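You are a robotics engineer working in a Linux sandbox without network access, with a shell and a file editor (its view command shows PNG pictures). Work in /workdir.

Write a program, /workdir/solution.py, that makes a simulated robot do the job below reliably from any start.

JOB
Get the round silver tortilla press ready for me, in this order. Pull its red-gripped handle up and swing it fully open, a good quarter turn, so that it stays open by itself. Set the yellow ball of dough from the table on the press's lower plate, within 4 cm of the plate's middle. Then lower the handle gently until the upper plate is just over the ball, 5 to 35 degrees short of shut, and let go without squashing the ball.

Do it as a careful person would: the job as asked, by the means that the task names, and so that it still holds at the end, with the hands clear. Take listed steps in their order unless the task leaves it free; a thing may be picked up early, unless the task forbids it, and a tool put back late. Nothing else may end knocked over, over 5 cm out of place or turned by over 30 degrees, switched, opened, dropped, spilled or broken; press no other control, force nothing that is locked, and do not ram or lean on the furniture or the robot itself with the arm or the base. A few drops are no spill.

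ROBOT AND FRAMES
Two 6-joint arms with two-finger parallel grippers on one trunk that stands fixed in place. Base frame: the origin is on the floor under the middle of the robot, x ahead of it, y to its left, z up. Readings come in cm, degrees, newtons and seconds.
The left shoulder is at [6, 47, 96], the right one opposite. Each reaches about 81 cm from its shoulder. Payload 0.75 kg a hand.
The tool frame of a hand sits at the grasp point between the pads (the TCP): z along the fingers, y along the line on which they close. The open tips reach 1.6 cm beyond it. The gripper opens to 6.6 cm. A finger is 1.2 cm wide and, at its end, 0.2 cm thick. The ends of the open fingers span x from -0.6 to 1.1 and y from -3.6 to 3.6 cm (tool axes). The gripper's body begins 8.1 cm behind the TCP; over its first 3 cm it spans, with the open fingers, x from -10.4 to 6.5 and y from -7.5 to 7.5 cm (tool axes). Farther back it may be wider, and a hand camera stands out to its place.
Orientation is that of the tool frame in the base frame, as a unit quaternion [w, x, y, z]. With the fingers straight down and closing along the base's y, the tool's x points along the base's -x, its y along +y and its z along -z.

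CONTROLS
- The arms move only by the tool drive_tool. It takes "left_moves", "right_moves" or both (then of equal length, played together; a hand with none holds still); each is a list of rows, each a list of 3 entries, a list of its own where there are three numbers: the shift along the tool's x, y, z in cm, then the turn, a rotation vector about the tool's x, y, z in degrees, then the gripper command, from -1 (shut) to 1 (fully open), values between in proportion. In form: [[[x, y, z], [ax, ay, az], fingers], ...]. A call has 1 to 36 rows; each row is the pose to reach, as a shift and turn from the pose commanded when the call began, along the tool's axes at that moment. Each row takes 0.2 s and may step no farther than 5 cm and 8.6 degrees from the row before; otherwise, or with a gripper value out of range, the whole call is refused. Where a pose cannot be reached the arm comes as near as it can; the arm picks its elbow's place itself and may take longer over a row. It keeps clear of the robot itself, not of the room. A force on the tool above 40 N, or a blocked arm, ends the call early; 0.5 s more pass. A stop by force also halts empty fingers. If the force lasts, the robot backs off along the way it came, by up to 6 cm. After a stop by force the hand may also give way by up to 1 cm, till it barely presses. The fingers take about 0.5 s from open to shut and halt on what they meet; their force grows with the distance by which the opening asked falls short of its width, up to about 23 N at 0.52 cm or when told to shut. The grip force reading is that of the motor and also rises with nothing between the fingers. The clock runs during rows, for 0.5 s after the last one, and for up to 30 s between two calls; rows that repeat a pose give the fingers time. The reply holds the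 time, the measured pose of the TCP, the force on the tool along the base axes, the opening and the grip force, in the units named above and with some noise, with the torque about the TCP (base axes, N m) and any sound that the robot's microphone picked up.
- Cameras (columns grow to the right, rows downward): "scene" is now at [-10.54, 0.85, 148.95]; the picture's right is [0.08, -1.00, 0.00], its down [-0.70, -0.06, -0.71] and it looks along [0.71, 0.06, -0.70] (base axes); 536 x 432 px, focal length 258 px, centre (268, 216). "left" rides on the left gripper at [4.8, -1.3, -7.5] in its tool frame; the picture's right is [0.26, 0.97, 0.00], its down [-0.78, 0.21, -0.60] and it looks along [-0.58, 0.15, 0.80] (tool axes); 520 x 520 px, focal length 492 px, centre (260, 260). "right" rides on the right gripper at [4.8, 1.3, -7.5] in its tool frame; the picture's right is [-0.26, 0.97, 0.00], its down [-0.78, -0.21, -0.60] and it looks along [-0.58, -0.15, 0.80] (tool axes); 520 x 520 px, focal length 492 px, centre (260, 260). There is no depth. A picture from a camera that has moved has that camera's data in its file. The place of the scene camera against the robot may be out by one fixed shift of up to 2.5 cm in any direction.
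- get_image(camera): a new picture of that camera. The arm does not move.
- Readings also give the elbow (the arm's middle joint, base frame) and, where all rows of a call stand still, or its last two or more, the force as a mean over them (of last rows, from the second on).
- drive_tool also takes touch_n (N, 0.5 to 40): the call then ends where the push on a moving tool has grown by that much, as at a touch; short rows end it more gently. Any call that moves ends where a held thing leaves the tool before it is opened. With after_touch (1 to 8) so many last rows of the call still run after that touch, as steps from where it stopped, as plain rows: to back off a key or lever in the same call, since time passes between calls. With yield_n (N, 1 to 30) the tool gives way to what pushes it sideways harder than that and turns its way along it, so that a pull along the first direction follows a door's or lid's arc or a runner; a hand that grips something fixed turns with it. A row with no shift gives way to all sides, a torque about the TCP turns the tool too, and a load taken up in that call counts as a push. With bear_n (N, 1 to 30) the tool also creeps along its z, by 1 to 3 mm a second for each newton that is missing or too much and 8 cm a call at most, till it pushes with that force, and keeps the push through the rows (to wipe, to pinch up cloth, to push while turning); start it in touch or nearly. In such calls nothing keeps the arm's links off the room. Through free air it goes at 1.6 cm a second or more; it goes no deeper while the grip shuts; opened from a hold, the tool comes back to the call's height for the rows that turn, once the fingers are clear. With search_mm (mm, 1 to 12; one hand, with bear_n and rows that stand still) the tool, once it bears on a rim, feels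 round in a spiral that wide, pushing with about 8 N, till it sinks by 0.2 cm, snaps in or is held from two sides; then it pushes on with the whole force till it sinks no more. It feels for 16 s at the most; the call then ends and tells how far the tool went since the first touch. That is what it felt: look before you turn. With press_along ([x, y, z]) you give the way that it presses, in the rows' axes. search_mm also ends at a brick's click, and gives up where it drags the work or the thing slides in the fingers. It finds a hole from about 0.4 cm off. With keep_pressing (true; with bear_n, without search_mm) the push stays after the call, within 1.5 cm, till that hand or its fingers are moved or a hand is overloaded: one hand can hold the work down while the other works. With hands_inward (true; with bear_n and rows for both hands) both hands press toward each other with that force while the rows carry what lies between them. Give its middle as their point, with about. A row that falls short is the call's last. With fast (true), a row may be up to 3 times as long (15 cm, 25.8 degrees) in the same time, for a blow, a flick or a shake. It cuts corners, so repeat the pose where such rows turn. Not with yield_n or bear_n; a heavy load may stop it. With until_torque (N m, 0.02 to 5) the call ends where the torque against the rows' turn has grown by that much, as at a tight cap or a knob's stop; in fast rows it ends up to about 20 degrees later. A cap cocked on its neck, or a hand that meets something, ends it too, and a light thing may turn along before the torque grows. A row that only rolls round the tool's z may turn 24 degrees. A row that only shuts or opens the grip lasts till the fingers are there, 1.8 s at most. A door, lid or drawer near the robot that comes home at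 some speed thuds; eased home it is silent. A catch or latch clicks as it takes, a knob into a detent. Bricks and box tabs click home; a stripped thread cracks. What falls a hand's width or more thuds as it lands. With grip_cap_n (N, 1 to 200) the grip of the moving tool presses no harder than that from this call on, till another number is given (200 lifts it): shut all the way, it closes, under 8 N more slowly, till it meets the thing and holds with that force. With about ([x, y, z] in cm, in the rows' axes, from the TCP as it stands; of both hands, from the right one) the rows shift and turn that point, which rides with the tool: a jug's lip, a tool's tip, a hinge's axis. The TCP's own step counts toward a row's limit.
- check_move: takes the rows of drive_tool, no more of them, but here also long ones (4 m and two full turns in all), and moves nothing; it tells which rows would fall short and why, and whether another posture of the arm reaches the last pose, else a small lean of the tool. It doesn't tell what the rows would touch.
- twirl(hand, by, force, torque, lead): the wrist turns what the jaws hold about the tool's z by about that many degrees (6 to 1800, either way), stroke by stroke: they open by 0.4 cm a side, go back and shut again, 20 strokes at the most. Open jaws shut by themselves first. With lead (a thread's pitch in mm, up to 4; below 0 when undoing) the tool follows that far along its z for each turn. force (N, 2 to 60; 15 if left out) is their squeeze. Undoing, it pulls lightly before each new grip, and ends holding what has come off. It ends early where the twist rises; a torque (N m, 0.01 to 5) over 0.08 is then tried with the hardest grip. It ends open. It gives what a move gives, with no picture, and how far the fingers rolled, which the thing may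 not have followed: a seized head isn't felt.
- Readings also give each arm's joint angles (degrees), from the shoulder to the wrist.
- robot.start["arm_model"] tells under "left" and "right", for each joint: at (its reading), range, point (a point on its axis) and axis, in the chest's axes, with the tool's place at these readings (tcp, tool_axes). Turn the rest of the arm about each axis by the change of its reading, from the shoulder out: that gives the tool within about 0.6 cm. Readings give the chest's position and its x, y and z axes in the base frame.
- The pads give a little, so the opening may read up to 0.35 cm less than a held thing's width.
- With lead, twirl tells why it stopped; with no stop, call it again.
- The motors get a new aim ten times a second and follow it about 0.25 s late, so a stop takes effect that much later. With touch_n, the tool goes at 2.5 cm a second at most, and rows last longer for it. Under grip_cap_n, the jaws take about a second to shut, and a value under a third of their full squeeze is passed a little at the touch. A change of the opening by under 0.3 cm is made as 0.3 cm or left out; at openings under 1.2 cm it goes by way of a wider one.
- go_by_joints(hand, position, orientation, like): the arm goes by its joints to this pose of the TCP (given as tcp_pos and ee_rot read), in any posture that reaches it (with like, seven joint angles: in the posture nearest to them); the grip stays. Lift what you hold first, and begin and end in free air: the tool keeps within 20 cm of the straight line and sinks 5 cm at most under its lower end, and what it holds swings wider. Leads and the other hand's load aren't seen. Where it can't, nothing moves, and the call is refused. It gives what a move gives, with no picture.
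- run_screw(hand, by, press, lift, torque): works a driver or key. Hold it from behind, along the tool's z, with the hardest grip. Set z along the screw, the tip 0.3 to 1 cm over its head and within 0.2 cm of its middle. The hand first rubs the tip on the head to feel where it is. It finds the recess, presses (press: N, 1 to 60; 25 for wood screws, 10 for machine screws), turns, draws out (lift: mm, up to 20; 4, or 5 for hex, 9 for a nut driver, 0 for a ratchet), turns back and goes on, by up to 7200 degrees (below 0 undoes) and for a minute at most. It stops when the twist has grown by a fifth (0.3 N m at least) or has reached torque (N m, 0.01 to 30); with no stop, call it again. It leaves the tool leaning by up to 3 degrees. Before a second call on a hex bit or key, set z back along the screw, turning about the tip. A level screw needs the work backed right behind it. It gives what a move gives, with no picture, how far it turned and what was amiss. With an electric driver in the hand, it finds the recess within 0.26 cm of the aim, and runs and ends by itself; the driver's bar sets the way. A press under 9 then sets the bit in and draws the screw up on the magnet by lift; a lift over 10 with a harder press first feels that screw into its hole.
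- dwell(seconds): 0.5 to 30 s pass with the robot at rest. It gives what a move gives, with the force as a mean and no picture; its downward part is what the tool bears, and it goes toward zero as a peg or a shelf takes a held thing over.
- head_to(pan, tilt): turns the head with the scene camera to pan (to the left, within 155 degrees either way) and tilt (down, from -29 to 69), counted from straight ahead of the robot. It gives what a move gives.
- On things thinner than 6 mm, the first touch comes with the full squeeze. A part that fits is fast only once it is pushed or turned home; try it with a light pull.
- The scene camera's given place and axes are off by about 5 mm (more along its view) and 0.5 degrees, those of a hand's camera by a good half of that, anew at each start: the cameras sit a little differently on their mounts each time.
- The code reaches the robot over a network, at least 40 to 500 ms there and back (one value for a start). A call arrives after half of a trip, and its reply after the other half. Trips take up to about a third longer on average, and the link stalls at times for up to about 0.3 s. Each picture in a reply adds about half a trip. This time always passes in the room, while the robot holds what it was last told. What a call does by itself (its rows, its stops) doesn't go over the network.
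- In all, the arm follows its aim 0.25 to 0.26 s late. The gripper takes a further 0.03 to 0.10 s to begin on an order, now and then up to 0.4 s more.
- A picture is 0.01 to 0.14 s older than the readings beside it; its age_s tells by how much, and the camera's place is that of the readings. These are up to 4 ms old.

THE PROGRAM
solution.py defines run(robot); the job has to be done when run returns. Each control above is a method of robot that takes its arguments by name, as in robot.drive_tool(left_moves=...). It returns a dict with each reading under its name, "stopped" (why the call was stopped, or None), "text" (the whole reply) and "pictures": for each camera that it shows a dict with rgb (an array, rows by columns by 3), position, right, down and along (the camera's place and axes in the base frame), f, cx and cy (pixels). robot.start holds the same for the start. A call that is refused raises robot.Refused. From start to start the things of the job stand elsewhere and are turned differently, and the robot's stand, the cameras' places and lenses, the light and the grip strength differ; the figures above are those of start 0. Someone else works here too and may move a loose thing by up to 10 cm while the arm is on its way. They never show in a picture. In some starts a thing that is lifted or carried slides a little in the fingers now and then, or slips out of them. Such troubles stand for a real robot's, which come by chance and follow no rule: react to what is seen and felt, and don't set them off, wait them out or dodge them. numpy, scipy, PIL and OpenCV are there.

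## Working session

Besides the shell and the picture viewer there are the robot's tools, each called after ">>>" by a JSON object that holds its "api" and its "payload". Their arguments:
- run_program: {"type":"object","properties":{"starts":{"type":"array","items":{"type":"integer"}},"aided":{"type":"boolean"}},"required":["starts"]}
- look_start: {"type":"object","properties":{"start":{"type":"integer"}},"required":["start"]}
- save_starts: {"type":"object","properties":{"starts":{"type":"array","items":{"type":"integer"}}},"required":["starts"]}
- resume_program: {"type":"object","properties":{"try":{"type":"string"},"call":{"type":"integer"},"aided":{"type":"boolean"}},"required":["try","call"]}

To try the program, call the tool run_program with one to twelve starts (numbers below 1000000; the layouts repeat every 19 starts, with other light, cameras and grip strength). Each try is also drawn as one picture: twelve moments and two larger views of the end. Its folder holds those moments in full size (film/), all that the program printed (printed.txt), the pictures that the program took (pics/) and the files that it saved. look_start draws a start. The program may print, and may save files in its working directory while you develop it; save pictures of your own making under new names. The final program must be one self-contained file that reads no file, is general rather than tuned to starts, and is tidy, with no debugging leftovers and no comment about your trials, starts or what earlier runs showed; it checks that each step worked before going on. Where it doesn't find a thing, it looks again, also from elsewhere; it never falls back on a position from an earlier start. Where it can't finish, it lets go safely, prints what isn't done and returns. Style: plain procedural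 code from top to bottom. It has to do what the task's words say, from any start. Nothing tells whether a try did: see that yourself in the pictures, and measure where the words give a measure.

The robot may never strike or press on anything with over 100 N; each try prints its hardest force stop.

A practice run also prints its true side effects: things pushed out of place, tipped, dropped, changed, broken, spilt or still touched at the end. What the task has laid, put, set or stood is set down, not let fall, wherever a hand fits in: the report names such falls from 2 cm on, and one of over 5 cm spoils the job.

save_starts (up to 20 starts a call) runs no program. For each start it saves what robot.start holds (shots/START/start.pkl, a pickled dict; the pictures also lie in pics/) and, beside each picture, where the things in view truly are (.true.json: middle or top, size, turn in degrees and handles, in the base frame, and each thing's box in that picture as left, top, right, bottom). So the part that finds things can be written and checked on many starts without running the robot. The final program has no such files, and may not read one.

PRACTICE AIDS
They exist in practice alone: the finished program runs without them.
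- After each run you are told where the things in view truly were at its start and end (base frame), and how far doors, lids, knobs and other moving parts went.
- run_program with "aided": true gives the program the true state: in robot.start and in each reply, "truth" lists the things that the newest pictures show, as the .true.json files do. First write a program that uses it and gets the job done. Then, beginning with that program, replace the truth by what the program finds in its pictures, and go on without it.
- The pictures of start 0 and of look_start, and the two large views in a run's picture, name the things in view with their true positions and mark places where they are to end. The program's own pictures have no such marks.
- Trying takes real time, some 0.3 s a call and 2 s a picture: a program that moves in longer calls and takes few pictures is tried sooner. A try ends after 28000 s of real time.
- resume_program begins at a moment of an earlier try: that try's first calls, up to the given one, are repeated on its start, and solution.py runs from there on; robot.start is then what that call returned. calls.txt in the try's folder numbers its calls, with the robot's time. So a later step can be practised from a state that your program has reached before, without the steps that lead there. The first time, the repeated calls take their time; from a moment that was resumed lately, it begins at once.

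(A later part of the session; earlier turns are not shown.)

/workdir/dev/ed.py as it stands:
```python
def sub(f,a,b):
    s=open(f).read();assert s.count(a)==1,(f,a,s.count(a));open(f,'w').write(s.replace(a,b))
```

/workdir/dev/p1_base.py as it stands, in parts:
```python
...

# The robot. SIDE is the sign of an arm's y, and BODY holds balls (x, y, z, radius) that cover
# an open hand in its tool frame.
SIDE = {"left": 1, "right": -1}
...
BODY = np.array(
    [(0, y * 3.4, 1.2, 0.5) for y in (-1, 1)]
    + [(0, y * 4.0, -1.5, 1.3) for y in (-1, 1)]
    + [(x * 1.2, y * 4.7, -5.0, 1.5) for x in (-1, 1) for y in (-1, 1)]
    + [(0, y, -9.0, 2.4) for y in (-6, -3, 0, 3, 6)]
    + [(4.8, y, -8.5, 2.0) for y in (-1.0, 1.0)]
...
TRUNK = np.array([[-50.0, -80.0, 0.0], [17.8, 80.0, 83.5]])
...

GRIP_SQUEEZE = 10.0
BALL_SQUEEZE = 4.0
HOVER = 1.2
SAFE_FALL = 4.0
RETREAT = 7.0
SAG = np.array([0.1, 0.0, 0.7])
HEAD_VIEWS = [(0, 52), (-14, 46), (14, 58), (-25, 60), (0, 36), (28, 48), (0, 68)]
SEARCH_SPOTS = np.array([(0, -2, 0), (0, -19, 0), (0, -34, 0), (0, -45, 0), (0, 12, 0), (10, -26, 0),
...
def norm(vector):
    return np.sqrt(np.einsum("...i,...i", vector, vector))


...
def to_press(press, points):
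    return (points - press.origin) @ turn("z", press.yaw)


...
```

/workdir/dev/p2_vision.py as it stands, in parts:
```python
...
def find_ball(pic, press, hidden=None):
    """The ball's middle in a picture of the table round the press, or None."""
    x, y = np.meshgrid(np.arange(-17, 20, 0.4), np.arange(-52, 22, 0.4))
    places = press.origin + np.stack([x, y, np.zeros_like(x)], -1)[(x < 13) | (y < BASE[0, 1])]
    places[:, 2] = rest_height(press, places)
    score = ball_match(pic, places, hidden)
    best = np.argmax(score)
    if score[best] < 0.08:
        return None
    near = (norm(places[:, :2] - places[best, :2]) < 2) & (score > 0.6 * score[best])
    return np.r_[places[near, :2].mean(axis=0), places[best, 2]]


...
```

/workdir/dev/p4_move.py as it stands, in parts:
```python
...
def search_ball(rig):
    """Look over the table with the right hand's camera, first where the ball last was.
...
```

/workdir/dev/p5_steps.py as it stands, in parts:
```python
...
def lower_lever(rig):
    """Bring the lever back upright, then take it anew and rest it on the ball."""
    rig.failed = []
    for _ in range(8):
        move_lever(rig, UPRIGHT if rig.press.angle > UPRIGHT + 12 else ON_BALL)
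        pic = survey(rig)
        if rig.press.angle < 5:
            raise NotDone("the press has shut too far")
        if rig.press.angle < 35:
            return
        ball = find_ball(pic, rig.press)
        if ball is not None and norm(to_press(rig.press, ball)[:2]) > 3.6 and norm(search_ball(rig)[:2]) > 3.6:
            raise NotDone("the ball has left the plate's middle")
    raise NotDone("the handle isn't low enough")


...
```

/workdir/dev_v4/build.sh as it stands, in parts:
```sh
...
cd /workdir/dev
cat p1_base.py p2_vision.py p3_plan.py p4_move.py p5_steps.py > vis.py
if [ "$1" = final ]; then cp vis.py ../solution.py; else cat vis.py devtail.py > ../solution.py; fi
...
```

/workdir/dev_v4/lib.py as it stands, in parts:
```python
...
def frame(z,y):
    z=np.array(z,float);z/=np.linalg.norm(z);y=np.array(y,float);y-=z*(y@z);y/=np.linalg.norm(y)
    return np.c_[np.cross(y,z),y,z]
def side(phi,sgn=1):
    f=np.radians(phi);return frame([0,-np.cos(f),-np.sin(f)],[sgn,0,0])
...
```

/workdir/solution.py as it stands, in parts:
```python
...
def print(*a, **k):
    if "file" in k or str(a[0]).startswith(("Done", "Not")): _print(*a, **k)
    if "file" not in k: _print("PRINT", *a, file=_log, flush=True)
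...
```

```bash
cd /workdir/dev; python3 - <<'E'
from ed import sub
sub('p1_base.py','''# The robot. SIDE is the sign of an arm's y, and BODY holds balls (x, y, z, radius) that cover
# an open hand in its tool frame.''','''# The robot. SIDE is the sign of an arm's y, BODY holds balls (x, y, z, radius) that cover an
# open hand in its tool frame, and TRUNK is the box on which the arms stand.''')
sub('p1_base.py','''GRIP_SQUEEZE = 10.0
BALL_SQUEEZE = 4.0
HOVER = 1.2
SAFE_FALL = 4.0
RETREAT = 7.0
SAG = np.array([0.1, 0.0, 0.7])
HEAD_VIEWS''','''GRIP_SQUEEZE = 10.0  # newtons
BALL_SQUEEZE = 4.0  # newtons, too little to dent the dough
HOVER = 1.2  # the carried ball's height over table and plate
HIGHEST_CARRY = 4.0  # so that a ball that slips doesn't fall far
RETREAT = 7.0
SAG = np.array([0.1, 0.0, 0.7])  # by which a soft arm stays short of its command

# Where to look: the head's (pan, tilt), and spots in the press's frame for the hand camera.
HEAD_VIEWS''')
sub('p3_plan.py','SAFE_FALL','HIGHEST_CARRY')
sub('p2_vision.py','''    """The ball's middle in a picture of the table round the press, or None."""''',
'''    """The ball's middle in a picture, or None. It is sought on and round the press, and widely on the hinge's side."""''')
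sub('p5_steps.py','''        if ball is not None and norm(to_press(rig.press, ball)[:2]) > 3.6 and norm(search_ball(rig)[:2]) > 3.6:
''','''        astray = ball is not None and norm(to_press(rig.press, ball)[:2]) > 3.6
        if astray and norm(search_ball(rig)[:2]) > 3.6:
''')
s=open('p2_vision.py').read()
open('p2_vision.py','w').write(s.rstrip('\n')+'\n\n\n')
for f in ('p1_base.py','p3_plan.py','p4_move.py'):
    s=open(f).read();open(f,'w').write(s.rstrip('\n')+'\n\n\n')
s=open('p5_steps.py').read();open('p5_steps.py','w').write(s.rstrip('\n')+'\n')
E
./build.sh final; cd ..; python3 -m pyflakes solution.py; python3 -m pycodestyle --max-line-length=120 solution.py 2>&1 | head; awk 'length>120{print FILENAME": "FNR}' solution.py; grep -n "print(\|open(" solution.py; python3 - <<'E'
import ast,re,collections
src=open('/workdir/solution.py').read();t=ast.parse(src)
names=[n.name for n in t.body if isinstance(n,(ast.FunctionDef,ast.ClassDef))]+[n.targets[0].id for n in t.body if isinstance(n,ast.Assign)]+[a.asname or a.name for n in t.body if isinstance(n,(ast.Import,ast.ImportFrom)) for a in n.names]
use=collections.Counter(n.id for n in ast.walk(t) if isinstance(n,ast.Name) and isinstance(n.ctx,ast.Load))
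print('unused',[n for n in names if not use[n]])
for f in ast.walk(t):
    if isinstance(f,ast.FunctionDef):
        st={n.id for n in ast.walk(f) if isinstance(n,ast.Name) and isinstance(n.ctx,ast.Store)}|{a.arg for a in f.args.args}
        ld={n.id for n in ast.walk(f) if isinstance(n,ast.Name) and isinstance(n.ctx,ast.Load)}
        if st-ld-{'_'}: print(f.name,st-ld-{'_'})
E
sed -n '/^# -* the ball$/,$p' solution.py
```

```text
1228 vis.py
python3.13: No module named pycodestyle
1223:            print(f"Done: the ball is on the plate and the handle rests {rig.press.angle:.0f} degrees short of shut.")
1228:    print(f"Not done: {undone}.")
unused ['run']
# ---------------------------------------------------------------- the ball

def holds_ball(rig):
    return 2.7 < opening(rig, "right") < 5.4


def ball_in_hand(rig):
    """Where the held ball lies in the tool frame, or None if the fingers are empty."""
    if not holds_ball(rig):
        return None
    pos, rot = tool_pose(rig, "right")
    found = see_ball(rig, pos + rot @ BALL_HELD, 1.0)
    return BALL_HELD if found is None else (found - pos) @ rot


def take_ball(rig, press, ball, rot, doubt):
    """Close the right hand softly on the ball, if that is within the doubt of its place and stays there.

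    Gives where it lies in the tool frame, or None with the hand open and drawn back.
    """
    if not travel(rig, "right", ball - rot @ BALL_LOOKS[0], rot, press):
        return None
    for doubt, offset in zip((doubt, 1.8, 1.4), [*BALL_LOOKS[1:], BALL_HELD]):
        expected, ball = ball, see_ball(rig, ball, doubt)
        if (ball is None or norm(ball[:2] - expected[:2]) > doubt
                or not settle(rig, "right", ball - rot @ offset, rot, 0.25)):
            back_off(rig, "right", 4)
            return None
    set_jaws(rig, "right", [-1] * 10, grip_cap_n=BALL_SQUEEZE)
    held = ball_in_hand(rig)
    if held is None or norm(held - BALL_HELD) > 1.2:
        let_go(rig, "right")
        return None
    return held


def set_ball_down(rig, place, rot):
    """Lower the held ball till its middle is at this place, open the fingers and draw them back."""
    for height, within, step in ((HOVER, 0.4, 1.0), (0.45, 0.3, 0.3)):
        held = ball_in_hand(rig)
        if held is not None:
            settle(rig, "right", place + [0, 0, height] - rot @ held, rot, within, step)
    if not holds_ball(rig):
        back_off(rig, "right", 4)
    set_jaws(rig, "right", [0.6, 0.8, 1, 1, 1])
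    back_off(rig, "right")


def carry_ball(rig, press, ball, place, rot, held, trust):
    """Carry the held ball from where it was expected and set it down at a place, or else on the way there.

    Where the hand has found the ball tells by how much the arm's readings are off, as far as the
    expected spot is to be trusted (0 to 1). That corrects the way and the place.
    """
    pos, axes = tool_pose(rig, "right")
    miss = pos + axes @ held - ball
    offset = np.r_[trust * miss[:2] / max(norm(miss[:2]) / 2.5, 1.0), miss[2]]
    press, place = moved(press, offset), place + offset
    carry = plan_carry(press, ball + miss, rot, place)
    if carry is None:
        let_go(rig, "right")
        return
    _, way, axes = carry
    # The arm sags as it draws in, but hardly as it passes the lever, where the ball is highest.
    sag = np.interp(np.linspace(0, 1, len(way)), [0.25, 0.5, 1.0], [1.0, 0.0, 0.8])
    corners = [rig.aim["right"], *zip(way + np.outer(sag, SAG), axes)]
    parts = [line(a, b, 0.1, 0.3) for a, b in zip(corners, corners[1:])]
    rot = axes[-1]
    if not follow(rig, "right", *spaced(*map(np.concatenate, zip(*parts)), 1.8)):
        rig.reading = rig.robot.dwell(seconds=0.5)
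        pos, rot = tool_pose(rig, "right")
        place = pos + rot @ held
        place[2] = rest_height(press, place)
    rig.last_ball = to_press(press, place)
    set_ball_down(rig, place, rot)


def load_press(rig):
    """Move the ball till it is seen on the plate. From beside the hinge it first goes to a clearing."""
    misses = 0
    for _ in range(14):
        ball = find_ball(survey(rig), rig.press)
        if rig.press.angle < UPRIGHT:
            raise NotDone("the press has fallen shut")
        searched = ball is None or misses % 3 == 2
        ball = search_ball(rig) if searched else to_press(rig.press, ball)
        if norm(ball[:2]) < 2.8:
            return
        press, rig.last_ball = press_for(rig, "right"), ball
        ball, place, clearing = from_press(press, [ball, ON_PLATE, CLEARING])
        merit, rot = plan_pick(press, ball, place)
        if merit < -2.2 and norm(clearing - ball) > 5:
            other_merit, other = plan_pick(press, ball, clearing)
            if other_merit > merit + 1.8:
                place, rot = clearing, other
        if rot is None and searched:
            raise NotDone("the ball is out of reach")
        held = None if rot is None else take_ball(rig, press, ball, rot, 5.5 if misses or searched else 3.8)
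        misses = misses + 1 if held is None else 0
        if held is not None:
            carry_ball(rig, press, ball, place, rot, held, trust=0.0 if searched else 0.85)
    raise NotDone("the ball isn't on the plate")


# ---------------------------------------------------------------- the job

def work_through(rig):
    """Do the steps in their order. Gives None, or the words for what is left undone."""
    steps = [("open the press", open_press), ("set the ball on the plate", load_press),
             ("lower the handle", lower_lever)]
    for number, (_, step) in enumerate(steps):
        try:
            step(rig)
        except (NotDone, rig.robot.Refused) as problem:
            return f"{', '.join(name for name, _ in steps[number:])}. Reason: {problem}"
    return None


def run(robot):
    rig = SimpleNamespace(robot=robot, reading=robot.start, view=None, press=None, shift={}, sighted=set(),
                          last_ball=CLEARING, failed=[], aim={}, jaws={}, camera_error={})
    for hand in SIDE:
        rig.aim[hand], rig.jaws[hand] = tool_pose(rig, hand), 1.0
        rig.camera_error[hand] = camera_error(as_arrays(robot.start["pictures"][hand]), *tool_pose(rig, hand),
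                                              hand, opening(rig, hand))
    for _ in range(2):
        undone = work_through(rig)
        if undone is None:
            print(f"Done: the ball is on the plate and the handle rests {rig.press.angle:.0f} degrees short of shut.")
            return
    for hand in SIDE:
        with suppress(NotDone):
            park(rig, hand)
    print(f"Not done: {undone}.")
python3.13: No module named pyflakes
```

```bash
cd /workdir && wc -l solution.py && python3 -c "import ast;ast.parse(open('solution.py').read())" && sed -n 1,260p solution.py
```

```text
1228 solution.py
"""Open the tortilla press, set the dough ball on its plate and lower the handle onto it.

Lengths are in cm and angles in degrees. The scene camera gives the rough places and checks
each step; the hand cameras guide the last centimetres of each grasp.
"""
import itertools
from contextlib import suppress
from functools import partial
from types import SimpleNamespace

import cv2
import numpy as np
from scipy.ndimage import map_coordinates
from scipy.optimize import least_squares
from scipy.spatial.transform import Rotation

# The press in its own frame: origin on the table under the plate's middle, x along the hinge,
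# y toward the handle. The parts of the lever are given as they lie when it is shut.
TABLE_Z = 76.0
BASE = np.array([[-8.5, -12.8, 0.0], [8.5, 12.4, 1.1]])
PLATE_RADIUS = 8.5
PLATE_Z = 2.8
LID_Z = 4.2
PIVOT = np.array([0.0, -10.3, 4.0])
GRIP = np.array([0.0, 16.0, 7.3])
GRIP_SLOPE = 9.5
GRIP_LENGTH = 9.0
GRIP_RADIUS = 1.22
FULLY_OPEN = 105.0
UPRIGHT = 83.0  # from about 10 degrees below this, the lever falls shut by its weight
ON_BALL = 17.0

# The ball has a flat top and bottom and is widest at its middle.
BALL_RADIUS = 2.35
BALL_END_RADIUS = 1.77
BALL_HALF_HEIGHT = 1.6
BALL_TIPPED = 70.0

# Places for the ball's middle in the press's frame: its goal, and a spot well clear of the hinge.
ON_PLATE = np.array([0.0, 0.0, PLATE_Z + BALL_HALF_HEIGHT])
CLEARING = np.array([3.0, -31.0, BALL_HALF_HEIGHT])

# The robot. SIDE is the sign of an arm's y, BODY holds balls (x, y, z, radius) that cover an
# open hand in its tool frame, and TRUNK is the box on which the arms stand.
SIDE = {"left": 1, "right": -1}
UPPER_ARM = np.hypot(6.0, 30.0)
UPPER_ARM_BEND = np.arctan2(6.0, 30.0)
FOREARM = 30.0
HAND_LENGTH = 19.97
JAW_SPAN = 6.6
BODY = np.array(
    [(0, y * 3.4, 1.2, 0.5) for y in (-1, 1)]
    + [(0, y * 4.0, -1.5, 1.3) for y in (-1, 1)]
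    + [(x * 1.2, y * 4.7, -5.0, 1.5) for x in (-1, 1) for y in (-1, 1)]
    + [(0, y, -9.0, 2.4) for y in (-6, -3, 0, 3, 6)]
    + [(4.8, y, -8.5, 2.0) for y in (-1.0, 1.0)]
    + [(x, 0, -11.5, 2.6) for x in (-5.0, -9.2)]
    + [(0, 0, z, 3.5) for z in (-13, -17, -20)])
DOWN = np.diag([-1.0, 1.0, -1.0])
TRUNK = np.array([[-50.0, -80.0, 0.0], [17.8, 80.0, 83.5]])

# Where a thing lies in the tool frame while the hand camera looks at it, and once it is held.
GRIP_LOOKS = np.array([[-4.0, 0.0, 10.0], [-0.5, 0.0, 4.5]])
GRIP_HELD = np.array([0.0, 0.0, -1.4])
BALL_LOOKS = np.array([[-5.0, 0.0, 12.0], [-1.0, 0.0, 5.5], [0.3, 0.0, 2.4]])
BALL_HELD = np.array([0.3, 0.0, 0.8])
TABLE_LOOK = np.array([-12.0, -2.5, 30.0])

GRIP_SQUEEZE = 10.0  # newtons
BALL_SQUEEZE = 4.0  # newtons, too little to dent the dough
HOVER = 1.2  # the carried ball's height over table and plate
HIGHEST_CARRY = 4.0  # so that a ball that slips doesn't fall far
RETREAT = 7.0
SAG = np.array([0.1, 0.0, 0.7])  # by which a soft arm stays short of its command

# Where to look: the head's (pan, tilt), and spots in the press's frame for the hand camera.
HEAD_VIEWS = [(0, 52), (-14, 46), (14, 58), (-25, 60), (0, 36), (28, 48), (0, 68)]
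SEARCH_SPOTS = np.array([(0, -2, 0), (0, -19, 0), (0, -34, 0), (0, -45, 0), (0, 12, 0), (10, -26, 0),
                         (-11, -34, 0), (-11, -20, 0), (-11, -7, 0), (-11, 6, 0)])


class NotDone(Exception):
    """A step that could not be finished."""


# ---------------------------------------------------------------- geometry

def turn(axis, degrees):
    """Rotation matrices about one axis, for an angle or an array of angles."""
    angle = np.radians(np.asarray(degrees, float))
    i = "xyz".index(axis)
    j, k = (i + 1) % 3, (i + 2) % 3
    rot = np.zeros(angle.shape + (3, 3))
    rot[..., i, i] = 1.0
    rot[..., j, j] = rot[..., k, k] = np.cos(angle)
    rot[..., k, j] = np.sin(angle)
    rot[..., j, k] = -np.sin(angle)
    return rot


def rotate(rot, vector):
    return (rot @ np.asarray(vector, float)[..., None])[..., 0]


def inverse(rot):
    return np.swapaxes(rot, -1, -2)


def norm(vector):
    return np.sqrt(np.einsum("...i,...i", vector, vector))


def as_vector(rot):
    return Rotation.from_matrix(rot).as_rotvec(degrees=True)


def as_matrix(vector):
    return Rotation.from_rotvec(vector, degrees=True).as_matrix()


def ring(radius, z, count=32):
    angle = np.linspace(0, 2 * np.pi, count, endpoint=False)
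    return np.c_[radius * np.cos(angle), radius * np.sin(angle), np.full(count, z)]


def swung(points, angle):
    """Points of the lever, in the press's frame, when it is opened by this angle."""
    return PIVOT + rotate(turn("x", angle), np.asarray(points) - PIVOT)


def from_press(press, points):
    return press.origin + rotate(turn("z", press.yaw), points)


def to_press(press, points):
    return (points - press.origin) @ turn("z", press.yaw)


def grip_axes(press, angle):
    """The grip's axes in the base frame; y runs along it to its free end."""
    return turn("z", press.yaw) @ turn("x", np.asarray(angle) + GRIP_SLOPE)


# ---------------------------------------------------------------- the arm as a model

def shoulder(hand):
    return np.array([6.0, 47.0 * SIDE[hand], 96.0])


def forward(hand, joints):
    """The tool's place and axes for six joint angles."""
    pan, lift, bend, roll, pitch, spin = np.moveaxis(joints, -1, 0)
    sign = -SIDE[hand]
    upper = turn("z", sign * pan) @ turn("y", lift)
    fore = upper @ turn("y", bend)
    rot = fore @ turn("z", sign * roll) @ turn("y", pitch) @ turn("z", sign * spin)
    wrist = shoulder(hand) + upper @ [6.0, 0.0, 30.0] + FOREARM * fore[..., 2]
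    return wrist + HAND_LENGTH * rot[..., 2], rot


def posture(hand, pos, rot):
    """Joint angles for a tool pose, with the wrist's and the elbow's places."""
    wrist = pos - HAND_LENGTH * rot[..., 2]
    x, y, z = np.moveaxis(wrist - shoulder(hand), -1, 0)
    span = np.clip(np.sqrt(x * x + y * y + z * z), 5.0, UPPER_ARM + FOREARM - 1e-3)
    pan, slope = np.degrees(np.arctan2(y, x)), np.arctan2(np.hypot(x, y), z)
    at_shoulder = np.arccos((UPPER_ARM ** 2 + span ** 2 - FOREARM ** 2) / (2 * UPPER_ARM * span))
    at_wrist = np.arccos((FOREARM ** 2 + span ** 2 - UPPER_ARM ** 2) / (2 * FOREARM * span))
    lift = np.degrees(slope - at_shoulder - UPPER_ARM_BEND)
    fore_slope = np.degrees(slope + at_wrist)
    fore = turn("z", pan) @ turn("y", fore_slope)
    rest = inverse(fore) @ rot
    roll = np.degrees(np.arctan2(rest[..., 1, 2], rest[..., 0, 2]))
    pitch = np.degrees(np.arccos(np.clip(rest[..., 2, 2], -1, 1)))
    spin = np.degrees(np.arctan2(rest[..., 2, 1], -rest[..., 2, 0]))
    sign = -SIDE[hand]
    joints = np.stack([sign * pan, lift, fore_slope - lift, sign * roll, pitch, sign * spin], -1)
    return joints, wrist, wrist - FOREARM * fore[..., 2]


def ease(hand, pos, rot):
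    """How easily the arm follows a path (last axis), in cm or the like; below 0 it can't."""
    joints, wrist, _ = posture(hand, pos, rot)
    _, lift, bend, roll, pitch, spin = np.moveaxis(joints, -1, 0)
    margins = [(59.7 - norm(wrist - shoulder(hand))) / 1.8, (69 - lift) / 2.5, (165 - bend) / 4,
               (pitch - 12) / 4, (124 - pitch) / 3, (170 - abs(roll)) / 6, (170 - abs(spin)) / 6]
    jump = abs(np.diff(joints, axis=-2)).max(axis=(-1, -2), initial=0)
    return np.where(jump > 100, -9.0, np.min(margins, axis=(0, -1)))


def box_distance(points, low, high):
    return np.sqrt(sum((points[..., i] - np.clip(points[..., i], low[i], high[i])) ** 2 for i in range(3)))


def disc_distance(points, low, high):
    outside = np.maximum(norm(points[..., :2]) - PLATE_RADIUS, 0)
    return np.sqrt(outside ** 2 + (points[..., 2] - np.clip(points[..., 2], low, high)) ** 2)


def press_distance(local, angle):
    """Distance of points in the press's frame from the press without its handle."""
    lever = (local - PIVOT) @ turn("x", angle) + PIVOT
    return np.min([box_distance(local, *BASE), disc_distance(local, 0, PLATE_Z),
                   box_distance(local, [-4.2, -11.8, 0], [4.2, -8.8, 7.0]),
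                   disc_distance(lever, PLATE_Z, LID_Z + 0.2),
                   box_distance(lever, [-2.2, -11.0, 4.0], [2.2, 6.0, 5.6])], axis=0)


def clearance(hand, pos, rot, press, angle, purpose):
    """Free space round hand and forearm at each pose.

    At the "handle" the fingers may be at the handle, and at the "ball" their tips may be near the
    table. To "carry" adds the ball. On "travel" the hand also keeps above what stands behind the press.
    """
    _, wrist, elbow = posture(hand, pos, rot)
    body = np.vstack([BODY, [*BALL_HELD, BALL_RADIUS]]) if purpose == "carry" else BODY
    forearm = wrist[..., None, :] + np.linspace(0.2, 1, 5)[:, None] * (elbow - wrist)[..., None, :]
    points = np.concatenate([pos[..., None, :] + body[:, :3] @ inverse(rot), forearm], axis=-2)
    radii = np.r_[body[:, 3], np.full(5, 3.5)]
    local = to_press(press, points)
    gaps = [local[..., 2], press_distance(local, angle), box_distance(points, *TRUNK)]
    if purpose != "handle":
        along = ((local - PIVOT) @ turn("x", angle) + PIVOT - GRIP) @ turn("x", GRIP_SLOPE)
        gaps.append(box_distance(along, [0, -10, 0], [0, GRIP_LENGTH / 2, 0]) - GRIP_RADIUS)
    if purpose == "travel":
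        behind = points - press.origin
        gaps.append(box_distance(behind, [15, -99, 0], [99, 99, 11]))
        gaps.append(box_distance(behind, [27, -99, 0], [99, 99, 45]))
    gaps = np.array(gaps) - radii
    if purpose == "ball":
        gaps[0, ..., :4] += 3.0
        gaps[1, ..., :4] = 2 * gaps[1, ..., :4] + 0.8
    if purpose == "carry":
        gaps[:3, ..., [0, 1, len(BODY)]] += 1.3
    return gaps.min(axis=(0, -1))


# ---------------------------------------------------------------- pictures

def project(pic, points):
    offset = np.asarray(points, float) - pic["position"]
    depth = np.maximum(offset @ pic["along"], 0.5)
    return np.stack([pic["cx"] + pic["f"] * (offset @ pic["right"]) / depth,
                     pic["cy"] + pic["f"] * (offset @ pic["down"]) / depth], -1)


def on_level(pic, pixels, z):
    """Where the rays through these pixels meet the height z."""
    pixels = np.asarray(pixels, float)
    ray = (pic["along"] + (pixels[..., :1] - pic["cx"]) / pic["f"] * pic["right"]
           + (pixels[..., 1:] - pic["cy"]) / pic["f"] * pic["down"])
    return pic["position"] + ray * ((z - pic["position"][2]) / ray[..., 2])[..., None]


def sample(image, pixels, outside=0.0):
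    return map_coordinates(image, [pixels[..., 1] - 0.5, pixels[..., 0] - 0.5], order=1, cval=outside)


def shrunk(pic, factor):
    small = cv2.resize(np.asarray(pic["rgb"]), None, fx=1 / factor, fy=1 / factor, interpolation=cv2.INTER_AREA)
```

>>> {"api": "run_program", "payload": {"starts": [2001,2002,2003,2004,2005,2006,2007,2008,2009,2010,2011,2012]}}

```text
start 2001: the program ran to its end; ended at 227 s after 113 calls; force stops 0; side effects: none; picture: runs/026_start2001/film.png
truly, at the start (base frame, cm): tortilla press lever middle [43.0, 1.6, 80.6], turned to -0.0 degrees (shut 0.0, open 105.0); masa ball middle [44.4, -37.0, 77.6], turned 90.0 degrees; tortilla press plate top [43.0, 0.0, 78.8], turned 180.0 degrees; tortilla press middle [43.0, -0.2, 79.5], turned 180.0 degrees
truly, at the end (base frame, cm): tortilla press lever middle [43.0, 1.1, 83.6], turned to 14.5 degrees (shut 0.0, open 105.0); masa ball middle [42.6, 1.5, 80.4], turned 99.0 degrees; tortilla press plate top [43.0, 0.0, 78.8], turned -180.0 degrees
truly, parts that move: tortilla press lever turns from 0 (shut) to 105 (open) degrees: -0 at the start, -0 to 105 on the way, 14.5 at the end
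Done: the ball is on the plate and the handle rests 14 degrees short of shut.

start 2002: the program ran to its end; ended at 202 s after 100 calls; force stops 0; side effects: masa ball on the floor; masa ball was dropped, not set down; picture: runs/026_start2002/film.png
truly, at the start (base frame, cm): tortilla press lever middle [38.0, 6.6, 80.6], turned to -0.0 degrees (shut 0.0, open 105.0); masa ball middle [41.9, -21.6, 77.6], turned 24.0 degrees; tortilla press plate top [38.0, 5.0, 78.8], turned 180.0 degrees
truly, at the end (base frame, cm): tortilla press lever middle [38.0, -8.9, 91.4], turned to 105.0 degrees (shut 0.0, open 105.0); tortilla press plate top [38.0, 5.0, 78.8], turned -180.0 degrees; dried corn canister middle [57.0, -58.5, 81.5], turned -90.0 degrees; spoon middle [58.0, -44.0, 76.4], turned -180.0 degrees
truly, parts that move: tortilla press lever turns from 0 (shut) to 105 (open) degrees: -0 at the start, -0 to 105 on the way, 105 at the end
Not done: set the ball on the plate, lower the handle. Reason: the ball can't be found.

start 2003: the program ran to its end; ended at 317 s after 129 calls; force stops 0; side effects: none; picture: runs/026_start2003/film.png
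truly, at the start (base frame, cm): tortilla press lever middle [43.0, 6.6, 80.6], turned to -0.0 degrees (shut 0.0, open 105.0); masa ball middle [48.3, -12.0, 77.6], turned 71.0 degrees; tortilla press plate top [43.0, 5.0, 78.8], turned 180.0 degrees; tortilla press middle [43.0, 4.8, 79.5], turned 180.0 degrees
truly, at the end (base frame, cm): tortilla press lever middle [43.0, -8.9, 91.4], turned to 105.0 degrees (shut 0.0, open 105.0); tortilla press plate top [43.0, 5.0, 78.8], turned -180.0 degrees
truly, parts that move: tortilla press lever turns from 0 (shut) to 105 (open) degrees: -0 at the start, -0 to 105 on the way, 105 at the end
Not done: set the ball on the plate, lower the handle. Reason: the ball can't be found.

start 2004: the program ran to its end; ended at 262 s after 123 calls; force stops 0; side effects: none; picture: runs/026_start2004/film.png
truly, at the start (base frame, cm): tortilla press lever middle [48.0, -3.4, 80.6], turned to -0.0 degrees (shut 0.0, open 105.0); masa ball middle [43.6, -39.2, 77.6], turned -28.0 degrees; tortilla press plate top [48.0, -5.0, 78.8], turned -180.0 degrees
truly, at the end (base frame, cm): tortilla press lever middle [47.9, -4.1, 84.1], turned to 17.5 degrees (shut 0.0, open 105.0); tortilla press plate top [47.9, -5.0, 78.8], turned -180.0 degrees
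truly, parts that move: tortilla press lever turns from 0 (shut) to 105 (open) degrees: -0 at the start, -0 to 105 on the way, 17.5 at the end
Done: the ball is on the plate and the handle rests 18 degrees short of shut.

start 2005: the program ran to its end; ended at 226 s after 109 calls; force stops 0; side effects: none; picture: runs/026_start2005/film.png
truly, at the start (base frame, cm): tortilla press lever middle [43.0, 6.6, 80.6], turned to -0.0 degrees (shut 0.0, open 105.0); masa ball middle [46.3, -23.8, 77.6], turned -22.0 degrees; tortilla press plate top [43.0, 5.0, 78.8], turned 180.0 degrees; tortilla press middle [43.0, 4.8, 79.5], turned 180.0 degrees
truly, at the end (base frame, cm): tortilla press lever middle [43.0, 6.0, 83.8], turned to 15.6 degrees (shut 0.0, open 105.0); masa ball middle [43.2, 5.8, 80.4], turned -15.0 degrees; tortilla press plate top [43.0, 5.0, 78.8], turned -180.0 degrees
truly, parts that move: tortilla press lever turns from 0 (shut) to 105 (open) degrees: -0 at the start, -0 to 105 on the way, 15.6 at the end
Done: the ball is on the plate and the handle rests 16 degrees short of shut.

start 2006: the program ran to its end; ended at 222 s after 111 calls; force stops 0; side effects: none; picture: runs/026_start2006/film.png
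truly, at the start (base frame, cm): tortilla press lever middle [43.0, 1.6, 80.6], turned to -0.0 degrees (shut 0.0, open 105.0); masa ball middle [44.9, -22.6, 77.6], turned -9.0 degrees; tortilla press plate top [43.0, 0.0, 78.8], turned 180.0 degrees; tortilla press middle [43.0, -0.2, 79.5], turned 180.0 degrees
truly, at the end (base frame, cm): tortilla press lever middle [43.0, 1.0, 83.8], turned to 15.9 degrees (shut 0.0, open 105.0); masa ball middle [42.9, 0.6, 80.4], turned -42.0 degrees
truly, parts that move: tortilla press lever turns from 0 (shut) to 105 (open) degrees: -0 at the start, -0 to 105 on the way, 15.9 at the end
Done: the ball is on the plate and the handle rests 17 degrees short of shut.

start 2007: the program ran to its end; ended at 248 s after 120 calls; force stops 0; side effects: none; picture: runs/026_start2007/film.png
truly, at the start (base frame, cm): tortilla press lever middle [33.0, 1.6, 80.6], turned to -0.0 degrees (shut 0.0, open 105.0); masa ball middle [37.4, -28.6, 77.6], turned 148.0 degrees; tortilla press plate top [33.0, 0.0, 78.8], turned 180.0 degrees; tortilla press middle [33.0, -0.2, 79.5], turned 180.0 degrees
truly, at the end (base frame, cm): tortilla press lever middle [33.1, 0.9, 83.7], turned to 15.4 degrees (shut 0.0, open 105.0); spoon middle [53.0, -49.0, 76.4], turned -180.0 degrees; plantain chunk middle [55.7, 46.6, 78.7], turned 90.0 degrees; dried corn canister middle [52.0, -63.5, 81.5], turned -90.0 degrees; plantain chunk middle [58.0, 50.7, 78.7], turned 90.0 degrees; orange half middle [54.0, 27.5, 78.9], turned 90.0 degrees; side plate middle [58.0, 48.0, 76.6], turned 90.0 degrees; plantain chunk middle [60.4, 46.7, 78.7], turned 90.0 degrees
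truly, parts that move: tortilla press lever turns from 0 (shut) to 105 (open) degrees: -0 at the start, -0 to 105 on the way, 15.4 at the end
Done: the ball is on the plate and the handle rests 14 degrees short of shut.

start 2008: the program ran to its end; ended at 236 s after 112 calls; force stops 0; side effects: none; picture: runs/026_start2008/film.png
truly, at the start (base frame, cm): tortilla press lever middle [38.0, -3.4, 80.6], turned to -0.0 degrees (shut 0.0, open 105.0); masa ball middle [45.4, -35.5, 77.6], turned 64.0 degrees; tortilla press plate top [38.0, -5.0, 78.8], turned 180.0 degrees; tortilla press middle [38.0, -5.2, 79.5], turned 180.0 degrees
truly, at the end (base frame, cm): tortilla press lever middle [38.0, -4.0, 83.7], turned to 15.0 degrees (shut 0.0, open 105.0); spoon middle [58.0, -54.0, 76.4], turned -180.0 degrees
truly, parts that move: tortilla press lever turns from 0 (shut) to 105 (open) degrees: -0 at the start, -0 to 105 on the way, 15 at the end
Done: the ball is on the plate and the handle rests 17 degrees short of shut.

start 2009: the program ran to its end; ended at 288 s after 134 calls; force stops 0; side effects: none; picture: runs/026_start2009/film.png
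truly, at the start (base frame, cm): tortilla press lever middle [38.0, 1.6, 80.6], turned to -0.0 degrees (shut 0.0, open 105.0); masa ball middle [43.8, -17.8, 77.6], turned -102.0 degrees; tortilla press plate top [38.0, 0.0, 78.8], turned 180.0 degrees
truly, at the end (base frame, cm): tortilla press lever middle [38.0, 1.1, 83.6], turned to 15.0 degrees (shut 0.0, open 105.0); masa ball middle [38.9, 1.2, 80.4], turned -105.0 degrees; spoon middle [58.0, -49.0, 76.4], turned -180.0 degrees; plantain chunk middle [60.7, 46.6, 78.7], turned 90.0 degrees
truly, parts that move: tortilla press lever turns from 0 (shut) to 105 (open) degrees: -0 at the start, -0 to 105 on the way, 15 at the end
Done: the ball is on the plate and the handle rests 14 degrees short of shut.

start 2010: the program ran to its end; ended at 250 s after 116 calls; force stops 0; side effects: none; picture: runs/026_start2010/film.png
truly, at the start (base frame, cm): tortilla press lever middle [43.0, 6.6, 80.6], turned to -0.0 degrees (shut 0.0, open 105.0); masa ball middle [43.4, -34.3, 77.6], turned -42.0 degrees; tortilla press plate top [43.0, 5.0, 78.8], turned 180.0 degrees; tortilla press middle [43.0, 4.8, 79.5], turned 180.0 degrees
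truly, at the end (base frame, cm): tortilla press lever middle [43.0, 6.0, 83.7], turned to 15.5 degrees (shut 0.0, open 105.0); masa ball middle [44.2, 5.8, 80.4], turned -14.0 degrees
truly, parts that move: tortilla press lever turns from 0 (shut) to 105 (open) degrees: -0 at the start, -0 to 105 on the way, 15.5 at the end
Done: the ball is on the plate and the handle rests 15 degrees short of shut.

start 2011: the program ran to its end; ended at 222 s after 100 calls; force stops 0; side effects: none; picture: runs/026_start2011/film.png
truly, at the start (base frame, cm): tortilla press lever middle [38.0, 6.6, 80.6], turned to -0.0 degrees (shut 0.0, open 105.0); masa ball middle [46.6, -21.6, 77.6], turned 0.0 degrees; tortilla press plate top [38.0, 5.0, 78.8], turned 180.0 degrees; tortilla press middle [38.0, 4.8, 79.5], turned 180.0 degrees
truly, at the end (base frame, cm): tortilla press lever middle [38.0, 6.0, 83.9], turned to 16.3 degrees (shut 0.0, open 105.0); dried corn canister middle [57.0, -58.5, 81.5], turned -90.0 degrees; spoon middle [58.0, -44.0, 76.4], turned -180.0 degrees
truly, parts that move: tortilla press lever turns from 0 (shut) to 105 (open) degrees: -0 at the start, -0 to 105 on the way, 16.3 at the end
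Done: the ball is on the plate and the handle rests 14 degrees short of shut.

start 2012: the program ran to its end; ended at 235 s after 107 calls; force stops 0; side effects: none; picture: runs/026_start2012/film.png
truly, at the start (base frame, cm): tortilla press lever middle [43.0, 1.6, 80.6], turned to -0.0 degrees (shut 0.0, open 105.0); masa ball middle [50.1, -32.2, 77.6], turned 41.0 degrees; tortilla press plate top [43.0, 0.0, 78.8], turned 180.0 degrees; tortilla press middle [43.0, -0.2, 79.5], turned 180.0 degrees
truly, at the end (base frame, cm): tortilla press lever middle [43.0, 1.0, 83.9], turned to 16.2 degrees (shut 0.0, open 105.0); masa ball middle [42.8, 0.4, 80.3], turned 24.0 degrees; tortilla press plate top [43.0, 0.0, 78.8], turned 180.0 degrees
truly, parts that move: tortilla press lever turns from 0 (shut) to 105 (open) degrees: -0 at the start, -0 to 105 on the way, 16.2 at the end
Done: the ball is on the plate and the handle rests 16 degrees short of shut.
```

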